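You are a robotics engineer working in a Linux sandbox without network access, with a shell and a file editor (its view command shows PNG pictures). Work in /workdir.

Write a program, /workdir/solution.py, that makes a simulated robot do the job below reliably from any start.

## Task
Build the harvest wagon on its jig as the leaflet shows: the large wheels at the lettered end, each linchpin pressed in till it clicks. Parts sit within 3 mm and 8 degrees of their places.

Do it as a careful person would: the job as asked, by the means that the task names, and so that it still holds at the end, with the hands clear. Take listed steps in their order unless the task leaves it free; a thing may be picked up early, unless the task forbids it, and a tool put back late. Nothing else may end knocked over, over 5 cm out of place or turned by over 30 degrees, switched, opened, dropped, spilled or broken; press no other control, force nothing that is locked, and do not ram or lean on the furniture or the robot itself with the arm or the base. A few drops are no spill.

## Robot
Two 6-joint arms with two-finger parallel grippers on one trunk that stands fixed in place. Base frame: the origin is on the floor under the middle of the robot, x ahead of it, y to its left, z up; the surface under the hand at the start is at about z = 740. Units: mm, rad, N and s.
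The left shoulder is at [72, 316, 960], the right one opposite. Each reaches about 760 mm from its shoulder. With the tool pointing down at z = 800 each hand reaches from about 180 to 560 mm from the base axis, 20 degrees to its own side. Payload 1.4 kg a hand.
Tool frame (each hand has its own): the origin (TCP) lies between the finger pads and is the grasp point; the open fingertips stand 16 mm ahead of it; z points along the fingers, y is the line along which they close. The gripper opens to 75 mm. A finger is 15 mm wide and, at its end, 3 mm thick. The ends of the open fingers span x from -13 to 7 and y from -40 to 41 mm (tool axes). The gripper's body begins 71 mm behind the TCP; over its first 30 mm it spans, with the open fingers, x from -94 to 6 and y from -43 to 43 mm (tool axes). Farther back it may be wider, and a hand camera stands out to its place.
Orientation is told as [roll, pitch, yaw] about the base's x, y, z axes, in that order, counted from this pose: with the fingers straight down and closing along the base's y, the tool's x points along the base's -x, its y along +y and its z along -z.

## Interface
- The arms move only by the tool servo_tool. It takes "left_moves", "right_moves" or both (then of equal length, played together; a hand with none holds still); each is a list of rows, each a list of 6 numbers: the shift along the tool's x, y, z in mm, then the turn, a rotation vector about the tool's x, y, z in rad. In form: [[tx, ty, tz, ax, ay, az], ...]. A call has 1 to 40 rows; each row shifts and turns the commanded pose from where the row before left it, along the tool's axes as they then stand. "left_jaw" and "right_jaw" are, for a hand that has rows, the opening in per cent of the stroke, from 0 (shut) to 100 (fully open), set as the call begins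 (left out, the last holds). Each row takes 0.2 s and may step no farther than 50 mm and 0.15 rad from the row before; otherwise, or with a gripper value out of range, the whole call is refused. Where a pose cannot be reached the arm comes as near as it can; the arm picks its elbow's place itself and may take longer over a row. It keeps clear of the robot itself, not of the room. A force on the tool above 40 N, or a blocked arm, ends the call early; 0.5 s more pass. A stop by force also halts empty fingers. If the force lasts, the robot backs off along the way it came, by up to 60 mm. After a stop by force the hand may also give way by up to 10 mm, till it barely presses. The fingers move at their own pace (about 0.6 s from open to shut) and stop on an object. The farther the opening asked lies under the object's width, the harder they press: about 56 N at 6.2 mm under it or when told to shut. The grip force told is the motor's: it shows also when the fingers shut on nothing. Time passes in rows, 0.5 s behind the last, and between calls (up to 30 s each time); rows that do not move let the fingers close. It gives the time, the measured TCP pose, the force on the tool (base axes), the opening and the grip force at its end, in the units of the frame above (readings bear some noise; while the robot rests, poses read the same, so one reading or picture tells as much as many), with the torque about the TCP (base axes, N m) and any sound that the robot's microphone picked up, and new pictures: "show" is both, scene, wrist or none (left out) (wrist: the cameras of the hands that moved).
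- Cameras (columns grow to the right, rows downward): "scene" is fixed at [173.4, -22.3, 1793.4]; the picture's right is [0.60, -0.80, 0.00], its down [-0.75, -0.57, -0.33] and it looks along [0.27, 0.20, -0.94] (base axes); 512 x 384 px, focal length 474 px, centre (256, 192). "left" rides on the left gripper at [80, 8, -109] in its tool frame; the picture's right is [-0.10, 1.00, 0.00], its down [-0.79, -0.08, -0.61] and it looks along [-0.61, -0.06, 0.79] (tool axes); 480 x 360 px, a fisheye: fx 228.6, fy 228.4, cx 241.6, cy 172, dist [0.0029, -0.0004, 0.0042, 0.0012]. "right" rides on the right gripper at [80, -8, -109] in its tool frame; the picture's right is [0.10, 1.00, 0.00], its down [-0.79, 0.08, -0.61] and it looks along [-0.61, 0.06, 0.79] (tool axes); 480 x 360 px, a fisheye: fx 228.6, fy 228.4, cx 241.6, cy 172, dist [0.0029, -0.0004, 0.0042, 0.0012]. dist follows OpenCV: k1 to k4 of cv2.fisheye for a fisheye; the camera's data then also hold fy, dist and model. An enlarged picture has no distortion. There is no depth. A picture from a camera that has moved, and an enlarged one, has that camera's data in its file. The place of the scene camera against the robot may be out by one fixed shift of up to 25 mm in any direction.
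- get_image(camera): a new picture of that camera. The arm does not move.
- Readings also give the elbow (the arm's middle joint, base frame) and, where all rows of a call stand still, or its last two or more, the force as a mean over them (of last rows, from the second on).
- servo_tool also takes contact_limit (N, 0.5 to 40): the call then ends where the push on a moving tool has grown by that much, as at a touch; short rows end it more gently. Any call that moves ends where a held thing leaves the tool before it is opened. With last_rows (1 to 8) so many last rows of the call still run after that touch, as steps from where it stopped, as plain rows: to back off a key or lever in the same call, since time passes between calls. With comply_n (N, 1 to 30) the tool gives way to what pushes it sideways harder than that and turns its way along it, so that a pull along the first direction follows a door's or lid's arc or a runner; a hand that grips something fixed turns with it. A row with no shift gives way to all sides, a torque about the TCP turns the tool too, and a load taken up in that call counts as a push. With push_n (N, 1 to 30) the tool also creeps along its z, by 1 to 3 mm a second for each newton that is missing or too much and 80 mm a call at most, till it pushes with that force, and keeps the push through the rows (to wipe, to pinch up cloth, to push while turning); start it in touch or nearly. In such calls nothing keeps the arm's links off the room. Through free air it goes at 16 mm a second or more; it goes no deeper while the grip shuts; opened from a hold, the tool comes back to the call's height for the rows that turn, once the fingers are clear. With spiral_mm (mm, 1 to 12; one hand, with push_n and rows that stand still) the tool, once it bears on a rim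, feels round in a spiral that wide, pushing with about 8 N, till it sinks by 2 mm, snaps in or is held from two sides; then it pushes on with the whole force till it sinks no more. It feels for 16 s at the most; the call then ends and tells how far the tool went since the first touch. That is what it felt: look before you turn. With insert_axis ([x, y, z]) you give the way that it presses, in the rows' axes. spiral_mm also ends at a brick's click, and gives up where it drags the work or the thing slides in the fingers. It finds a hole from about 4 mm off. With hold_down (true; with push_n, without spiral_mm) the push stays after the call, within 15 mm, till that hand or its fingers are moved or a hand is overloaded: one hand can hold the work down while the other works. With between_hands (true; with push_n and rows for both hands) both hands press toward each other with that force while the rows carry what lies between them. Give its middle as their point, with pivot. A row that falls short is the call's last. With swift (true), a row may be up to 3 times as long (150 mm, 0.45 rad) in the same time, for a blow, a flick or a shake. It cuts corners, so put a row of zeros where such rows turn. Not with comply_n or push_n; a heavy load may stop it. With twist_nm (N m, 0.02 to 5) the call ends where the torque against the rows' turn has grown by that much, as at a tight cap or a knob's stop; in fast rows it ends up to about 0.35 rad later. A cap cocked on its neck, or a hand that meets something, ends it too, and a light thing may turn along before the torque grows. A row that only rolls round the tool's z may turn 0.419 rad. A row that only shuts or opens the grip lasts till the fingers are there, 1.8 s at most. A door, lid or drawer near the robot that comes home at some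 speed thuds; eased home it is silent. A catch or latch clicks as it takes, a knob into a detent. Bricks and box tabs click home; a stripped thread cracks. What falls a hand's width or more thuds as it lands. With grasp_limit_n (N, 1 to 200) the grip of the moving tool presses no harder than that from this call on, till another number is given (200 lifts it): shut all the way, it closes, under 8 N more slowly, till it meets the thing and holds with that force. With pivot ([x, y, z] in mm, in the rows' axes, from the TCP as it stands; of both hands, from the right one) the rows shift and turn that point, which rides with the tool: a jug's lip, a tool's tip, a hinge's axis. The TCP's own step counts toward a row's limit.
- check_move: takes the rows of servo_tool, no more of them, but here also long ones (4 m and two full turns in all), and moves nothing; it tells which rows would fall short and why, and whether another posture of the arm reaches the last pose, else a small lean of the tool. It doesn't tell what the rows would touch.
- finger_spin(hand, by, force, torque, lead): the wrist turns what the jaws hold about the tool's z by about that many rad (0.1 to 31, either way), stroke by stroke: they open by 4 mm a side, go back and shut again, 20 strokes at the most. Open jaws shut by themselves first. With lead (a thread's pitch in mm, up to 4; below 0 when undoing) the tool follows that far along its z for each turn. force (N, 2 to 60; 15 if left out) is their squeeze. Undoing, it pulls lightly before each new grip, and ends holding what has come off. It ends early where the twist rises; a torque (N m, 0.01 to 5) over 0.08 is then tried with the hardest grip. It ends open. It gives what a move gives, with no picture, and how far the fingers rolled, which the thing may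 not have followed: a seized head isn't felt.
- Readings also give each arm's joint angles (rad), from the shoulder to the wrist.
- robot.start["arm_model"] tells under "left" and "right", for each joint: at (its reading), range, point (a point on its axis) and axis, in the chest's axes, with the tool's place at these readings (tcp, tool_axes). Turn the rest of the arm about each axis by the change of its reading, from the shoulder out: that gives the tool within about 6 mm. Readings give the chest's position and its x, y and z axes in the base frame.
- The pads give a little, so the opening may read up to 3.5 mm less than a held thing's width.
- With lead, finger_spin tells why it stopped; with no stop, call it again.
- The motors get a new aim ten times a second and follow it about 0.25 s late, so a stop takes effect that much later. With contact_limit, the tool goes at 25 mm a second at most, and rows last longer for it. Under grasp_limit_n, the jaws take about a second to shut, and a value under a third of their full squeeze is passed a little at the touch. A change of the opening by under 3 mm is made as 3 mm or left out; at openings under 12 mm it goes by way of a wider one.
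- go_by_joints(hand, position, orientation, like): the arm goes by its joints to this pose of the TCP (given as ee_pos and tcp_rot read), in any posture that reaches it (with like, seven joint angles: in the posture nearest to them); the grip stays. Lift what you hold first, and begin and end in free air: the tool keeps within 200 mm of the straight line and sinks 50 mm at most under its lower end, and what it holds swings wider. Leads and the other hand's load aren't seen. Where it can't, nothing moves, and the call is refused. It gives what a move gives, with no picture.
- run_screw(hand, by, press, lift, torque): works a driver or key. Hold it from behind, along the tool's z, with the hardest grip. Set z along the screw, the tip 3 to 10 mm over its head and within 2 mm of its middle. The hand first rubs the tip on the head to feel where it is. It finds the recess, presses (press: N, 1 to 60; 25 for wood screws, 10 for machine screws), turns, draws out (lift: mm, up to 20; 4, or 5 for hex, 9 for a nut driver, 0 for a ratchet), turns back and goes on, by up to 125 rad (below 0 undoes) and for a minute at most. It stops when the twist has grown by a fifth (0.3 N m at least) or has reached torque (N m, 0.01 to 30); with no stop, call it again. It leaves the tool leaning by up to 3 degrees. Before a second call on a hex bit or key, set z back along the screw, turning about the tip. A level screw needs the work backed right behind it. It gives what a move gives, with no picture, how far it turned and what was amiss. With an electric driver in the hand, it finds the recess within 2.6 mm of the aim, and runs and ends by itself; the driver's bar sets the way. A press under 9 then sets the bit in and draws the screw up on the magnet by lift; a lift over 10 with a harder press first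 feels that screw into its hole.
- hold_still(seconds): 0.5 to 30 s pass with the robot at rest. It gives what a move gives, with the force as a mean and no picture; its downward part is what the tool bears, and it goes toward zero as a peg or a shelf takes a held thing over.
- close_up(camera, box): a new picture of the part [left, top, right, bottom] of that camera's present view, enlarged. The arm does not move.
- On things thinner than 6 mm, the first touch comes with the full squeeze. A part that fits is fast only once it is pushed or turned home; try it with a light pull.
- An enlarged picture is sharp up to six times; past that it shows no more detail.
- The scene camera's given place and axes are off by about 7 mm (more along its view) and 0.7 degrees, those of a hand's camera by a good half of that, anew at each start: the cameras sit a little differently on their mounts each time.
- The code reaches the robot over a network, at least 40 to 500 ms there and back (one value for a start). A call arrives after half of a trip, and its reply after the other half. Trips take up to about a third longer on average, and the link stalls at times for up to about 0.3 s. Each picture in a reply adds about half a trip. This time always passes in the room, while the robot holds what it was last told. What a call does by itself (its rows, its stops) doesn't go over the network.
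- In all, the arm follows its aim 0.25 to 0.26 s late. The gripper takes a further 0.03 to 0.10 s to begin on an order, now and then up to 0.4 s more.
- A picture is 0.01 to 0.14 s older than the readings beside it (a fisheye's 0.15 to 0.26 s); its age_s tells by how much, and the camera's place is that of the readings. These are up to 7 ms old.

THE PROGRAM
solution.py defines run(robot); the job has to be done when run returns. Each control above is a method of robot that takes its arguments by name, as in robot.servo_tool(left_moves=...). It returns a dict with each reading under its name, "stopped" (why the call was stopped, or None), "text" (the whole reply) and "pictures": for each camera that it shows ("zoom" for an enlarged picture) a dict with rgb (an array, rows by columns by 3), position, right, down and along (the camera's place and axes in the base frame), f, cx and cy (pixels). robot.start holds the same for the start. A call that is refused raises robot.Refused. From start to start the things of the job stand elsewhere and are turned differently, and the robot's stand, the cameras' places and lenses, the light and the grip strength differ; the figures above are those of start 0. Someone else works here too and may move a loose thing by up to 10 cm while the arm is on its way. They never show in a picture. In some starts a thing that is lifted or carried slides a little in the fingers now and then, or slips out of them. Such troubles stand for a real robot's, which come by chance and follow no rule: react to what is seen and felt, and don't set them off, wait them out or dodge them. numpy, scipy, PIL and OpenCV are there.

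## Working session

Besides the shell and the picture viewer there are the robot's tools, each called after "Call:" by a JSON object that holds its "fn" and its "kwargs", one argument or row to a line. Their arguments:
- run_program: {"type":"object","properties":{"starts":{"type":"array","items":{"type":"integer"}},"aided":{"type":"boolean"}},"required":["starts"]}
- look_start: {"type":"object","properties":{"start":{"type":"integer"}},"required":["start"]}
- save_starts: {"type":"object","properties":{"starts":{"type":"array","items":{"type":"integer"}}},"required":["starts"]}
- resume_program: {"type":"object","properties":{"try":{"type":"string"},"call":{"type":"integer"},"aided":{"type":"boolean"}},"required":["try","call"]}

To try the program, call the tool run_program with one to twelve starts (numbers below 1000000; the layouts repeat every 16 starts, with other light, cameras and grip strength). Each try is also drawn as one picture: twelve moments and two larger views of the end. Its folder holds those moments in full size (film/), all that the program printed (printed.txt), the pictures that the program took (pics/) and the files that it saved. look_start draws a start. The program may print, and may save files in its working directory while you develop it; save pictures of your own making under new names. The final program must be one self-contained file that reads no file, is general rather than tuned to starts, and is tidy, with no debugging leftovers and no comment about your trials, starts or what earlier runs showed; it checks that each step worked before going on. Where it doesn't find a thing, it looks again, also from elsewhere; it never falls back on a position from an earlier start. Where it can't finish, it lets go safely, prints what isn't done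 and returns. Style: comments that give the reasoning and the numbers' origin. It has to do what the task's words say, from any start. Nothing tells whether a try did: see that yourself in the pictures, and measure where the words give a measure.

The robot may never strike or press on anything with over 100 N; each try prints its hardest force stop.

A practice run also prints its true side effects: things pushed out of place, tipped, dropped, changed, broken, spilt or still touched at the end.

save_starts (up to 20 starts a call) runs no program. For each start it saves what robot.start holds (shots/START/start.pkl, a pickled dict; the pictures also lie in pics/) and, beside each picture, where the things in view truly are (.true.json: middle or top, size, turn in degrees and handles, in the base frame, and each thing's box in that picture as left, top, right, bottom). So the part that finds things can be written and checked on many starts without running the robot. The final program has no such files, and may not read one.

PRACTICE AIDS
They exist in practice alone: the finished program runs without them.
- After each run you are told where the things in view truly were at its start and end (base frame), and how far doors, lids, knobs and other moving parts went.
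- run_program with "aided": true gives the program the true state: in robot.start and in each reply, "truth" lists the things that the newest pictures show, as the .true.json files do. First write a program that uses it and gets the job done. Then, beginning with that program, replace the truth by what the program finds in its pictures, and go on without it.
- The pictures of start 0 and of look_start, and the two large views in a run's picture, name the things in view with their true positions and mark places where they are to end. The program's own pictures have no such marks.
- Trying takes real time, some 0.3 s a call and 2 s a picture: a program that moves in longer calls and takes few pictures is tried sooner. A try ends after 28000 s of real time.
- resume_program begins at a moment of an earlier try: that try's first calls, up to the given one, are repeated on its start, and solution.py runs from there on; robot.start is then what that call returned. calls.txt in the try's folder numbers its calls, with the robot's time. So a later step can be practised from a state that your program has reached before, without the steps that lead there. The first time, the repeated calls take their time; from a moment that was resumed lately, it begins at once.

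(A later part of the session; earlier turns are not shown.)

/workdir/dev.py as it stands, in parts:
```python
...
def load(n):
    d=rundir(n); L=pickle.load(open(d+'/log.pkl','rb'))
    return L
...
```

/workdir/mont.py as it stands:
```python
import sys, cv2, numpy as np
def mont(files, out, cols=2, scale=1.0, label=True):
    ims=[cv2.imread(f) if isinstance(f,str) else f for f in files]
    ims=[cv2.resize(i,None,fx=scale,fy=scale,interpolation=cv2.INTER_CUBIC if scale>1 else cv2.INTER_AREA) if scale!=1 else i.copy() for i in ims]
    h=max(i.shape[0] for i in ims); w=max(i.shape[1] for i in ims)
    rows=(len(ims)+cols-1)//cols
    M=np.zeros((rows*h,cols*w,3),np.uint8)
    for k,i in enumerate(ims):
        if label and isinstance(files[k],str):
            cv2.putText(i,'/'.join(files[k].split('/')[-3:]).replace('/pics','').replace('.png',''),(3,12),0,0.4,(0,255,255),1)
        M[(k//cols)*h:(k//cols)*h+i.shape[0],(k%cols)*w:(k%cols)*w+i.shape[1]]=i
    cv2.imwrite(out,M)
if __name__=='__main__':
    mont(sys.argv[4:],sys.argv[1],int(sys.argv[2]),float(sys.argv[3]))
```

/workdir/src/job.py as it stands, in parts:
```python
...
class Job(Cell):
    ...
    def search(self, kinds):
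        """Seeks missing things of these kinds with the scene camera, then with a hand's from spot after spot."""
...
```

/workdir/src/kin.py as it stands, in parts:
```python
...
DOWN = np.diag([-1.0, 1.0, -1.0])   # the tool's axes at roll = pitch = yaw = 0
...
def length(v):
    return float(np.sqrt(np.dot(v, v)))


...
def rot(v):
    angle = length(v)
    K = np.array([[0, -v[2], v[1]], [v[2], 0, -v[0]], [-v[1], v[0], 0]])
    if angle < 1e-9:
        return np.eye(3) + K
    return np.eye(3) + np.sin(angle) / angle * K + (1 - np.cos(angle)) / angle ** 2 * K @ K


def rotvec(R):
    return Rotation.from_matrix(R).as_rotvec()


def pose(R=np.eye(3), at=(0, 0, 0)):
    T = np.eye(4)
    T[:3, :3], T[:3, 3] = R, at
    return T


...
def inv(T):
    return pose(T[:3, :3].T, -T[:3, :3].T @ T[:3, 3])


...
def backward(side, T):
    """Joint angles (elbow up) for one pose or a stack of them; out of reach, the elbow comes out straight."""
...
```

```bash
cd /workdir
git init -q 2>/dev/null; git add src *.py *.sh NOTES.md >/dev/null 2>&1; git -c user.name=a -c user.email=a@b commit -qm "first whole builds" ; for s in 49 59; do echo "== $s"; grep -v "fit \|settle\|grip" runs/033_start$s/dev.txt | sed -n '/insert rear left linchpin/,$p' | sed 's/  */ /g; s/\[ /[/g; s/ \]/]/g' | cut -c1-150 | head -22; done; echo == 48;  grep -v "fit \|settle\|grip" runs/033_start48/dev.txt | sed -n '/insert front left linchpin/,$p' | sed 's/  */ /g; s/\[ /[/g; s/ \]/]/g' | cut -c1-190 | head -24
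```

```text
== 49
[120 233s] insert rear left linchpin left lean 45.0 q [-0.44 0.7 2.07 0.43 0.8 1.48]
[121 240s] steady right [-9.3 -30. 68.] lean 42.0
[128 260s] bear [-7.79 -29.63 70.26] force [2.8 3.3 4.8]
[137 273s] miss [-0.98 -0.05 0.] short 20.48 tilt [-0.46 -0. -0.11]
[138 282s] miss [0.04 -0.79 0.] short 9.1 tilt [-1.01 -0.31 0.02]
[140 282s] miss [0.07 0.21 0.] short 9.84 tilt [-1.17 -0.38 0.29]
[141 287s] stroke 4 [-2.5 1.5 1.6] [-1.8 -2.9 4.5]
[143 287s] miss [0.01 0.27 0.] short 6.33 tilt [-1.3 -0.12 0.31]
[144 292s] stroke 18 [-0.6 0.6 1.6] [8. 7.7 3.7]
[146 292s] miss [0.1 0.2 0.] short 2.3 tilt [-0.15 -0.24 0.19]
[147 296s] TEXT ['stopped in row 15 (right hand): the arm was blocked (hand on something outside); the commanded pose is now the measured one'] stoppe
[147 296s] TROUBLE rear left linchpin stopped in row 15 (right hand): the arm was blocked (hand on something outside); the commanded pose is now the m
[153 310s] TEXT ['right hand out of reach, approached as far as the arm can: row 17 (row 17: joint 4 at its end (1 is at the shoulder); short by 29.0 
[153 310s] TROUBLE rear left linchpin a pose was out of reach
[158 318s] insert rear left linchpin left lean 44.0 q [-0.4 0.92 1.62 0.97 0.89 1.02]
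[159 325s] TEXT ['heard: thud, thud'] None
[159 325s] steady right [-9.3 -30. 68.] lean 47.0
[163 335s] TROUBLE rear left linchpin the wagon is not seen well enough
[171 353s] TEXT ['heard: thud'] None
[173 354s] insert rear left linchpin left lean 46.0 q [-0.45 0.72 2.06 0.42 0.78 1.47]
[174 362s] steady right [-9.3 -30. 68.] lean 47.0
[178 371s] TROUBLE rear left linchpin the wagon is not seen well enough
== 59
[117 227s] insert rear left linchpin left lean 1.0 q [0.11 0.84 1.34 0.93 1.55 0.14]
[118 231s] steady right [-9.3 -30. 68.] lean 47.0
[126 256s] bear [-8.76 -28.55 69.71] force [2. 1.4 5.3]
[134 265s] miss [-0.42 0.14 0.] short 20.63 tilt [0.13 -1.24 -0.06]
[135 274s] miss [0.24 -0.2 0.] short 9.4 tilt [-0.19 -0.04 -0.05]
[137 274s] miss [-0.32 -0.1 0.] short 10.03 tilt [-0.2 0.67 -0.06]
[138 279s] stroke 4 [0. 0.8 2.5] [-6. -5. 5.]
[140 279s] miss [-0.34 -0.13 0.] short 6.15 tilt [-0.14 0.33 0.12]
[141 284s] stroke 18 [-5.9 0.4 1.2] [-5.7 -3.6 4.6]
[143 284s] miss [-0.33 0.01 0.] short 3.66 tilt [0.06 0.23 0.01]
[144 288s] TEXT ['heard: snap', 'stopped in row 15 (right hand): the arm was blocked (hand on something outside); the commanded pose is now the measur
[144 288s] TROUBLE rear left linchpin stopped in row 15 (right hand): the arm was blocked (hand on something outside); the commanded pose is now the m
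[148 297s] TEXT ["right hand out of reach, approached as far as the arm can: row 1 (row 1: the arm can't take that pose from this posture; short by 0.
[148 297s] TROUBLE rear left linchpin a pose was out of reach
[151 304s] TEXT ['stopped in row 5 (left hand): the held thing left the tool; the commanded pose is now the measured one'] stopped in row 5 (left hand
[151 304s] TROUBLE rear left linchpin stopped in row 5 (left hand): the held thing left the tool; the commanded pose is now the measured one
[162 311s] pick linchpin [391.36 170.93 756.97] left lean 0.0 [0. 0. 11.] 11
[168 338s] at [-0.17 -0.04 -0.95 -0. -0. 0.]
[169 339s] opening 9.4 11
[171 341s] insert rear left linchpin left lean 1.0 q [0.05 0.8 1.42 0.9 1.55 0.73]
[172 347s] steady right [-9.3 -30. 68.] lean 42.0
[179 366s] bear [-9.1 -27.25 70.7] force [7.7 6.7 5.1]
== 48
[323 707s] insert front left linchpin left lean 0.0 q [0.04 1.03 1.01 1.05 1.59 1.19]
[324 714s] steady right [-62. -30. 68.] lean 21.0
[332 738s] bear [-60.92 -29.8 68.94] force [3.5 3.1 6.9]
[333 739s] TEXT ['left hand out of reach, approached as far as the arm can: row 1 (row 1: the arm would meet the other arm; short by 3.0 mm and 0.017 rad)'] None
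[333 739s] TROUBLE front left linchpin a pose was out of reach
[343 759s] insert front left linchpin left lean 0.0 q [0.03 0.94 1.18 0.97 1.59 1.58]
[344 767s] steady right [-62. -30. 68.] lean 21.0
[351 788s] bear [-60.57 -30.43 68.05] force [-7.9 -7.5 4.9]
[359 797s] miss [-0.13 1.62 0.] short 17.94 tilt [2.08 0.09 -0.06]
[360 805s] miss [0.11 -1.04 0.] short 9.05 tilt [-0.19 -0.08 -0.23]
[362 805s] miss [0.2 -0.47 0.] short 9.9 tilt [-2.51 -0.22 0.04]
[363 810s] stroke 4 [3.4 0.2 2.2] [-1.3 -2.7 5.7]
[365 810s] miss [0.26 -0.54 0.] short 8.63 tilt [-0.65 -0.13 0.13]
[366 816s] stroke 18 [-4.1 -0.4 1.3] [7.7 7.3 6.4]
[368 816s] miss [0.24 -0.68 0.] short 4.14 tilt [-0.82 -0.41 -0.04]
[369 821s] stroke 24 [6.5 -0.7 -0.4] [-6.7 -7.8 3.6]
[371 821s] miss [0.07 -0.9 0.] short 2.63 tilt [-1.23 0.24 0.19]
[372 825s] TEXT ['heard: snap', 'stopped in row 14 (right hand): the arm was blocked (hand on something outside); the commanded pose is now the measured one'] stopped in row 14 (right hand):
[372 825s] TROUBLE front left linchpin stopped in row 14 (right hand): the arm was blocked (hand on something outside); the commanded pose is now the measured one
[380 842s] TEXT ['stopped in row 7 (left hand): the force on the tool passed its limit at 40 N (the readings are from after the stop); the commanded pose is now the measured one'] stopped in
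[380 842s] TROUBLE front left linchpin stopped in row 7 (left hand): the force on the tool passed its limit at 40 N (the readings are from after the stop); the commanded pose is now the meas
[384 848s] insert front left linchpin left lean 1.0 q [0.03 1.02 1.02 1.05 1.58 1.19]
[385 856s] steady right [-62. -30. 68.] lean 30.0
[389 866s] TROUBLE front left linchpin the wagon is not seen well enoughbash: git: command not found
```

```bash
cd /workdir; cat t20.py; cat v/diag.txt | cut -c1-600
```

```text
from dev import *
import re
L=pickle.load(open(sys.argv[1]+'/log.pkl','rb'))['log']; s=sys.argv[2]
def meas(o,s): return pose(Rotation.from_euler('xyz',o[s+'_tcp_rot']).as_matrix()@DOWN,o[s+'_ee_pos'])
cmd=None; prev=None
for n,(name,k,o) in enumerate(L):
    if name=='servo_tool' and s+'_moves' in k and prev:
        if cmd is None: cmd=meas(prev,s)
        cs=[]
        for r in k[s+'_moves']: cmd=cmd@pose(rot(np.array(r[3:])),r[:3]); cs.append(cmd)
        if o['stopped']: cmd=cs[int(re.search(r'row (\d+)',o['text']).group(1))-1]
        M=meas(o,s)
        if int(sys.argv[3])<=n+1<=int(sys.argv[4]): print(n+1,len(cs),f"{o['clock']-prev['clock']:.1f}s",'at',M[:3,3],'lead',(cmd[:3,3]-M[:3,3]).round(0),round(length(rotvec((cmd@inv(M))[:3,:3])),2),'F',o[s+'_ft_force'],'M',o[s+'_wrist_torque'],'STOP'*bool(o['stopped']))
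        if o['stopped'] or 'out of reach' in o['text']: cmd=M
    if isinstance(o,dict) and 'left_ee_pos' in o: prev=o
5 [710.  74. 767.] axis [-0.  0.  1.] OK {} {}
8 [726.  61. 766.] axis [ 0. -0.  1.] OK {} {}
9 [591. 234. 769.] axis [0.1 1.  0. ] OK {'l44:OK': 12, 'l9:OK': 31} 
9 [514. -71. 769.] axis [0.1 1.  0. ] OK {'l9:OK': 20, 'r44:OK': 16, 'r9:OK': 37} 
14 [748.   6. 769.] axis [ 0.4  0.9 -0. ] OK {} {'r44:finger-rack[0]@0': 30, 'l44:finger-rack[0]@0': 17}
14 [584. 420. 768.] axis [-0.3  1.  -0. ] OK {'l44:OK': 20, 'l9:OK': 32} 
5 [557.  31. 769.] axis [-0.1  1.   0. ] OK {'l9:OK': 20, 'r9:OK': 16} 
5 [452. 349. 769.] axis [ 0.1  1.  -0. ] OK {'l9:OK': 45, 'l44:OK': 47} 
14 [((60, 'finger-small wheel[3]@0'), 9), ((60, 'palm-linchpin[0]@0'), 2), ((60, 'palm-rack[0]@0'), 7)]
```

```bash
cd /workdir; mkdir -p old/v1; cp -r src old/v1/; cat > t30.py <<'E'
from dev import *
import re
def meas(o,s): return pose(Rotation.from_euler('xyz',o[s+'_tcp_rot']).as_matrix()@DOWN,o[s+'_ee_pos'])
out=[]
for d in sys.argv[1:]:
    L=pickle.load(open(d+'/log.pkl','rb'))['log']; prev=None
    for n,(name,k,o) in enumerate(L):
        if name=='servo_tool' and 'left_moves' in k and 'right_moves' in k:
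            for s in ('left','right'):
                M=cmd=meas(prev,s); ld=[];an=[];jl=[]; q0=backward(s,M)
                for r in k[s+'_moves']: cmd=cmd@pose(rot(np.array(r[3:])),r[:3]); ld.append(length(cmd[:3,3]-M[:3,3])); an.append(length(rotvec((cmd@inv(M))[:3,:3]))); jl.append(backward(s,cmd)-q0)
                st=o['stopped'] and re.search(r'row (\d+) \((\w+)',o['stopped']).groups(); i=int(np.argmax(ld))
                out.append((round(ld[i]),round(an[i],2),d[-6:],n+1,s[0],len(ld),f"{o['clock']-prev['clock']:.1f}s",jl[i],'STOP'+st[0] if st and st[1]==s else 'other' if st else '','snap'*('snap' in o['text'])))
        if isinstance(o,dict) and 'left_ee_pos' in o: prev=o
for x in sorted(out,key=lambda x:-x[0])[:26]: print(*x)
E
python3 t30.py runs/033_* runs/030_*
```

```text
210 0.6 tart51 453 r 22 6.3s [-0.01  0.18  0.13  0.28  0.1   0.  ]  snap
173 0.48 tart59 144 r 22 4.0s [ 0.    0.2  -0.01  0.28  0.12 -0.04] STOP15 snap
171 0.47 tart49 147 r 22 3.8s [ 0.    0.2  -0.    0.27  0.04 -0.03] STOP15 
160 0.45 tart51 450 r 22 6.4s [-0.    0.13  0.1   0.22  0.07 -0.  ]  
152 0.42 tart27 164 r 22 5.5s [ 0.    0.18 -0.02  0.25  0.1  -0.03]  snap
143 0.37 tart48 372 r 22 3.7s [ 0.    0.22  0.02  0.13  0.06 -0.02] STOP14 snap
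141 0.39 tart48 149 r 22 5.4s [ 0.    0.18  0.01  0.18  0.11 -0.04]  snap
132 0.36 tart59 141 r 22 5.5s [-0.    0.15 -0.01  0.21  0.09 -0.03]  
130 0.34 tart48 372 l 22 3.7s [-0.    0.18  0.1   0.04  0.12 -0.  ] other snap
130 0.36 tart49 144 r 22 5.6s [-0.    0.16 -0.01  0.21  0.03 -0.02]  
127 0.36 tart58 408 r 22 5.3s [-0.    0.15  0.04  0.17  0.02  0.  ]  snap
124 0.34 tart16 153 r 22 6.0s [ 0.    0.16  0.    0.16  0.09 -0.03]  snap
118 0.32 tart27 161 r 22 5.5s [-0.    0.14 -0.02  0.2   0.07 -0.02]  
116 0.33 tart27 223 r 22 5.6s [-0.    0.1   0.07  0.04  0.25 -0.01]  snap
112 0.29 tart48 369 r 22 5.4s [-0.    0.18 -0.01  0.11  0.04 -0.01]  
108 0.29 tart48 146 r 22 5.5s [-0.    0.14 -0.    0.14  0.08 -0.03]  
108 0.29 tart51 142 r 22 6.3s [ 0.    0.14  0.01  0.14  0.09 -0.03]  snap
106 0.3 tart61 606 l 22 6.3s [-0.01  0.14  0.08  0.07  0.09  0.01]  snap
104 0.29 tart58 161 r 22 5.5s [-0.    0.13  0.02  0.14  0.07 -0.02]  snap
102 0.27 tart48 369 l 22 5.4s [-0.    0.15  0.06  0.04  0.09  0.  ]  
98 0.26 tart48 211 r 22 5.5s [-0.    0.12  0.06  0.04  0.15 -0.  ]  snap
97 0.37 tart25 164 l 22 6.3s [-0.01  0.1   0.05  0.12  0.25  0.  ]  snap
96 0.38 tart49 147 l 22 3.8s [-0.01  0.1   0.03 -0.02  0.37 -0.01] other 
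96 0.25 tart51 241 r 22 6.3s [-0.    0.12  0.06  0.02  0.16 -0.  ]  snap
96 0.26 tart16 150 r 22 5.8s [ 0.    0.13 -0.    0.13  0.07 -0.02]  
96 0.26 tart16 214 r 22 5.9s [-0.    0.1   0.05  0.    0.21 -0.01]  snap
```

```bash
cd /workdir; cat > t31.py <<'E'
from dev import *
L=pickle.load(open(sys.argv[1]+'/log.pkl','rb'))['log']
for n in range(int(sys.argv[2]),int(sys.argv[3])+1):
    name,k,o=L[n-1]
    if name in('servo_tool','go_by_joints'):
        print(n,name[:5],{a[:6]:(len(v),np.sum(v,0)[:3].round().tolist()) if 'moves' in a else v for a,v in k.items() if 'moves' in a or 'jaw' in a},*[f"{s[0]} {np.array(o[s+'_ee_pos']).round()} F{np.array(o[s+'_ft_force']).round()} q{np.delete(o[s+'_joint angles'],2).round(2)}" for s in ('left','right')])
E
python3 t31.py runs/033_start59 141 151 | sed 's/  */ /g; s/\[ /[/g; s/ \]/]/g'; python3 t31.py runs/033_start49 144 153 | sed 's/  */ /g; s/\[ /[/g; s/ \]/]/g'; grep -h "^\[148.*TEXT" runs/033_start59/dev.txt
```

```text
141 servo {'left_m': (22, [0.0, 0.0, -0.0]), 'right_': (22, [2.0, 1.0, -4.0])} l [471. 246. 806.] F[-6. 0. 1.] q[0.11 0.84 1.33 0.95 1.56 0.14] r [521. 139. 827.] F[-6. -4. 5.] q[0.65 1.15 0.86 0.36 1.14 0.08]
144 servo {'left_m': (22, [1.0, 1.0, -0.0]), 'right_': (22, [4.0, 1.0, -8.0])} l [470. 245. 803.] F[1. -0. 1.] q[0.11 0.84 1.35 0.93 1.56 0.14] r [527. 146. 838.] F[-8. -5. 0.] q[0.65 1.13 0.88 0.3 1.13 0.08]
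145 servo {'left_m': (10, [0.0, 0.0, 0.0])} l [470. 246. 801.] F[-2. 0. 2.] q[0.11 0.84 1.35 0.93 1.56 0.13] r [522. 140. 832.] F[-8. -6. 1.] q[0.65 1.14 0.87 0.34 1.15 0.08]
146 servo {'left_m': (5, [-1.0, 1.0, -20.0])} l [469. 247. 809.] F[0. 0. -3.] q[0.11 0.83 1.34 0.96 1.56 0.13] r [522. 140. 831.] F[-8. -6. 2.] q[0.65 1.14 0.87 0.34 1.15 0.08]
147 servo {'right_': (10, [9.0, -2.0, -1.0])} l [470. 247. 809.] F[0. 0. -3.] q[0.11 0.83 1.34 0.96 1.56 0.13] r [521. 137. 828.] F[-3. -2. 2.] q[0.65 1.14 0.86 0.38 1.16 0.08]
148 servo {'right_': 16.666666666666668} l [470. 247. 809.] F[-1. 0. -3.] q[0.11 0.83 1.34 0.96 1.56 0.13] r [524. 139. 832.] F[3. 3. 0.] q[0.65 1.14 0.86 0.36 1.16 0.08]
149 servo {'right_': (18, [313.0, -281.0, -386.0])} l [470. 247. 809.] F[-0. -0. -2.] q[0.11 0.83 1.33 0.96 1.56 0.13] r [241. -330. 988.] F[1. 1. 1.] q[-0.11 -0.19 1.96 1.35 1.58 -0.16]
150 go_by {} l [470. 247. 809.] F[0. -1. -2.] q[0.11 0.83 1.33 0.96 1.56 0.13] r [248. -324. 1008.] F[-2. 0. -2.] q[-0.08 -0.16 1.86 1.43 1.58 -0.13]
151 servo {'left_m': (13, [218.0, 262.0, -194.0])} l [418. 389. 905.] F[3. 2. 1.] q[-0.24 0.52 1.45 1.12 1.54 -0.19] r [248. -324. 1008.] F[-1. 0. -1.] q[-0.08 -0.16 1.86 1.43 1.58 -0.13]
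144 servo {'left_m': (22, [-1.0, 0.0, -1.0]), 'right_': (22, [2.0, -2.0, -4.0])} l [415. 304. 793.] F[-1. 1. 2.] q[-0.44 0.7 2.07 0.43 0.81 1.48] r [476. 178. 817.] F[8. 8. 4.] q[0.81 1.13 0.87 0.47 1.58 0.79]
147 servo {'left_m': (22, [-1.0, 1.0, -3.0]), 'right_': (22, [3.0, -3.0, -7.0])} l [414. 303. 798.] F[-0. 0. -1.] q[-0.44 0.7 2.06 0.45 0.78 1.46] r [478. 181. 822.] F[-4. -3. -0.] q[0.81 1.12 0.9 0.42 1.57 0.8]
148 servo {'left_m': (10, [-0.0, -0.0, -0.0])} l [414. 303. 796.] F[1. 2. 1.] q[-0.44 0.7 2.06 0.44 0.8 1.47] r [475. 177. 818.] F[-2. -2. 1.] q[0.81 1.12 0.89 0.45 1.58 0.8]
149 servo {'left_m': (4, [9.0, -1.0, -11.0])} l [413. 304. 801.] F[2. 0. -4.] q[-0.43 0.66 2.06 0.47 0.83 1.48] r [475. 177. 818.] F[-1. -2. 2.] q[0.81 1.12 0.89 0.45 1.58 0.8]
150 servo {'right_': (10, [4.0, -5.0, -1.0])} l [414. 304. 801.] F[1. 1. -2.] q[-0.43 0.66 2.06 0.47 0.83 1.48] r [474. 175. 817.] F[0. -0. 1.] q[0.81 1.12 0.89 0.47 1.58 0.79]
151 servo {'right_': 16.666666666666668} l [413. 304. 801.] F[-0. 1. -2.] q[-0.43 0.66 2.06 0.47 0.83 1.48] r [474. 178. 820.] F[-1. 0. 1.] q[0.81 1.12 0.89 0.45 1.58 0.79]
152 servo {'right_': (7, [-15.0, 15.0, -27.0])} l [413. 304. 801.] F[1. 0. -2.] q[-0.43 0.66 2.06 0.47 0.83 1.48] r [468. 167. 832.] F[-3. -4. 0.] q[0.81 1.13 0.78 0.63 1.6 0.77]
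153 servo {'right_': (18, [160.0, -445.0, -259.0])} l [413. 304. 801.] F[1. -0. -2.] q[-0.43 0.66 2.06 0.47 0.84 1.48] r [287. -302. 1022.] F[1. 0. 1.] q[0.04 0.06 1.62 1.53 1.64 0.01]
[148 297s] TEXT ["right hand out of reach, approached as far as the arm can: row 1 (row 1: the arm can't take that pose from this posture; short by 0.0 mm and 0.07 rad)"] None
```

```bash
cd /workdir; f() { grep -v "settle" runs/033_start$1/dev.txt | grep -B$3 -A$4 -m1 "$2" | sed 's/  */ /g; s/\[ /[/g; s/ \]/]/g; s/ sd .*//' | cut -c1-140; echo; }; f 51 "fingers missed" 12 9; f 58 "fingers missed" 11 0; f 61 "does not go in" 12 12 | grep -v "grip\|fit"; grep -A40 "===== front right linchpin" runs/033_start61/dev.txt | grep -v "settle\|fit\|grip" | cut -c1-130 | head -12;  grep "pick linch\|lay down\|TROUBLE front left l" runs/033_start61/dev.txt | cut -c1-130
```

```text
[141 320s] grip [1.42 -0.03 12.33] [0.28 0.4 0.03]
[141 320s] miss [-0.38 -0.34 0.] short 5.83 tilt [-0.68 0. -0.07]
[142 326s] TEXT ['heard: snap'] None
[142 326s] stroke 18 [0.9 0.7 -0.6] [-5.5 -4.1 4.1]
[145 330s] fit PIN look_at pics [145] agree 1.00 n 51/51 move [0.17 0.74 0.08] [-0.27 -0.11 0.27]
[145 330s] miss [-0.18 0.81 0.] short 0.09 tilt [-0.5 0.03 0.37]
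[147 335s] ===== rear right linchpin
[147 335s] pick linchpin [351.29 339.25 745.46] left lean 0.0 [-0. -0. -9.] 3.2
[151 358s] fit PIN look_at pics [151] agree 0.84 n 66/85 move [-2.07 1.04 0.71] [0.02 -0.19 -1.26]
[153 363s] fit PIN look_at pics [153] agree 0.90 n 61/71 move [-0.58 0.04 0.67] [-0.02 -0.17 -0.14]
[154 366s] at [-0.64 -0.09 0.29 0. -0. 0.]
[155 368s] opening 0.0 3.2
[155 368s] TROUBLE rear right linchpin the fingers missed the linchpin
[161 380s] pick linchpin [348.65 340.32 746.84] left lean 22.0 [-0. -0. -9.] 3.2
[164 398s] fit PIN look_at pics [164] agree 0.00 n 0/82 move [0. 0. 0.] [0. 0. 0.]
[164 398s] TROUBLE rear right linchpin the linchpin is not where it was
[189 421s] pick linchpin [414.3 302.43 745.69] left lean 15.0 [-0. -0. -9.] 3.2
[193 441s] fit PIN look_at pics [193] agree 0.90 n 74/84 move [-2.34 2.22 0.36] [0.04 -0.17 -2.99]
[195 447s] fit PIN look_at pics [195] agree 0.82 n 59/77 move [-0.19 -0.99 0.2] [-0.04 0.01 0.09]
[196 450s] at [-0.07 -0.22 -0.41 -0. 0. -0.]
[197 452s] opening 1.8 3.2
[199 453s] fit PIN check_grip pics [199] agree 0.92 n 49/53 move [0.23 0.09 -0.6] [0.13 -0.86 -0.09]

[108 192s] fit LARGE check_grip pics [108] agree 1.00 n 134/134 move [-0.03 -0. 0.19] [-0.67 -0.03 -0.02]
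[108 192s] grip [0.27 -0.05 10.03] [0.05 -0.78 -0.3]
[108 192s] miss [0.07 0. 0.68] short -0.59 tilt [-0.32 -0.08 0.68]
[111 195s] fit LARGE look_at pics [111] agree 1.00 n 177/177 move [-1.29 -0.2 0.19] [-0.04 -0.15 -0.88]
[111 195s] miss [-0.41 -0. 0.54] short 0.2 tilt [-0.52 -0.34 -0.15]
[111 195s] ===== rear left linchpin
[111 195s] pick linchpin [381.51 227.8 745.47] right lean 30.0 [-0. -0. -9.] 3.2
[116 235s] fit PIN look_at pics [116] agree 0.83 n 61/79 move [0.2 -0.33 0.53] [0.02 0.15 0.57]
[118 240s] fit PIN look_at pics [118] agree 0.76 n 34/48 move [-0.19 -0.48 0.69] [0.06 0.15 -0.08]
[119 242s] at [-0.29 -0.79 -0.95 0. 0. -0.]
[120 244s] opening 0.0 3.2
[120 244s] TROUBLE rear left linchpin the fingers missed the linchpin

[327 799s] miss [-3.19 0.02 -3.53] short 44.45 tilt [2.3 0.94 0.46]
[332 810s] miss [-1.97 0.01 -3.12] short 46.82 tilt [0.58 0.21 -0.34]
[334 821s] miss [-1.04 0.01 -1.44] short 37.49 tilt [1.6 0.46 -0.06]
[336 821s] miss [-0.58 0. -1.86] short 39.87 tilt [1.92 0.66 0.27]
[336 821s] NOT IN
[336 821s] miss [-0.58 0. -1.86] short 39.87 tilt [1.92 0.66 0.27]
[337 823s] TROUBLE front left wheel the front left wheel does not go in
[343 836s] insert front left wheel left lean 7.0 q [0.28 1. 1.15 1.09 1.53 1.8]
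[351 857s] miss [-1.97 0.01 8.76] short 51.52 tilt [0.53 0.63 0.05]
[353 870s] miss [-2.11 0.01 7.46] short 47.22 tilt [2.8 0.71 0.25]

[611 1516s] ===== front right linchpin
[611 1516s] pick linchpin [248.09 282.96 745.54] left lean 17.0 [0.  0.  7.5] 11
[619 1549s]    at [-0.73  0.22 -1.99 -0.   -0.   -0.  ]
[620 1551s]    opening 9.4 11
[622 1553s] hand over [365.23   4.77 887.38] leans [np.float64(42.0), np.float64(25.0)] [-0. -0. -9.] 3.2
[638 1600s]    at [-0.46  0.78  0.19  0.   -0.   -0.  ]
[639 1601s]    opening 1.6 3.2
[643 1611s] hand over [374.49  -6.74 885.87] leans [np.float64(54.0), np.float64(20.0)] [ 0.  0. 11.] 11
[110 219s] pick linchpin [304.6   54.67 757.1 ] left lean 0.0 [ 0.  0. 11.] 11
[149 331s] pick linchpin [231.74  27.18 745.44] left lean 21.0 [-0. -0. -9.] 3.2
[490 1224s] pick linchpin [235.48  79.23 745.43] right lean 21.0 [-0. -0. -9.] 3.2
[502 1263s] lay down [442.   -11.41 745.83]
[506 1290s] TROUBLE front left linchpin the linchpin has to be taken anew
[519 1306s] pick linchpin [ 652.27 -241.07  745.36] right lean 30.0 [-0. -0. -9.] 3.2
[523 1324s] TROUBLE front left linchpin the linchpin is not where it was
[548 1349s] pick linchpin [447.7   -9.43 745.42] right lean 30.0 [-0. -0. -9.] 3.2
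[611 1516s] pick linchpin [248.09 282.96 745.54] left lean 17.0 [0.  0.  7.5] 11
[663 1660s] lay down [243.4  214.83 748.14]
```

```bash
cd /workdir; ls; wc -l src/*.py
```

```text
ba.py
build.py
cv.py
dev.py
devtail.py
e_blk.py
e_cab.py
e_cal.py
e_fr.py
e_jig.py
e_job.py
e_prep.py
e_scn.py
ed.py
exp_head.py
jl.py
lay.py
lg.sh
lm.py
mont.py
old
ov.py
pics
pk.py
pk2.py
runs
scn.py
shots
solution.py
src
start0
t1.py
t10.py
t11.py
t12.py
t13.py
t14.py
t15.py
t16.py
t17.py
t18.py
t19.py
t2.py
t20.py
t21.py
t22.py
t23.py
t24.py
t25.py
t26.py
t27.py
t28.py
t29.py
t3.py
t3.sh
t30.py
t31.py
t4.py
t5.py
t6.py
t7.py
t8.py
t9.py
truth.py
v
   268 src/cell.py
   245 src/hand.py
   463 src/job.py
   152 src/kin.py
   172 src/parts.py
   328 src/plan.py
   294 src/vis.py
  1922 total
```

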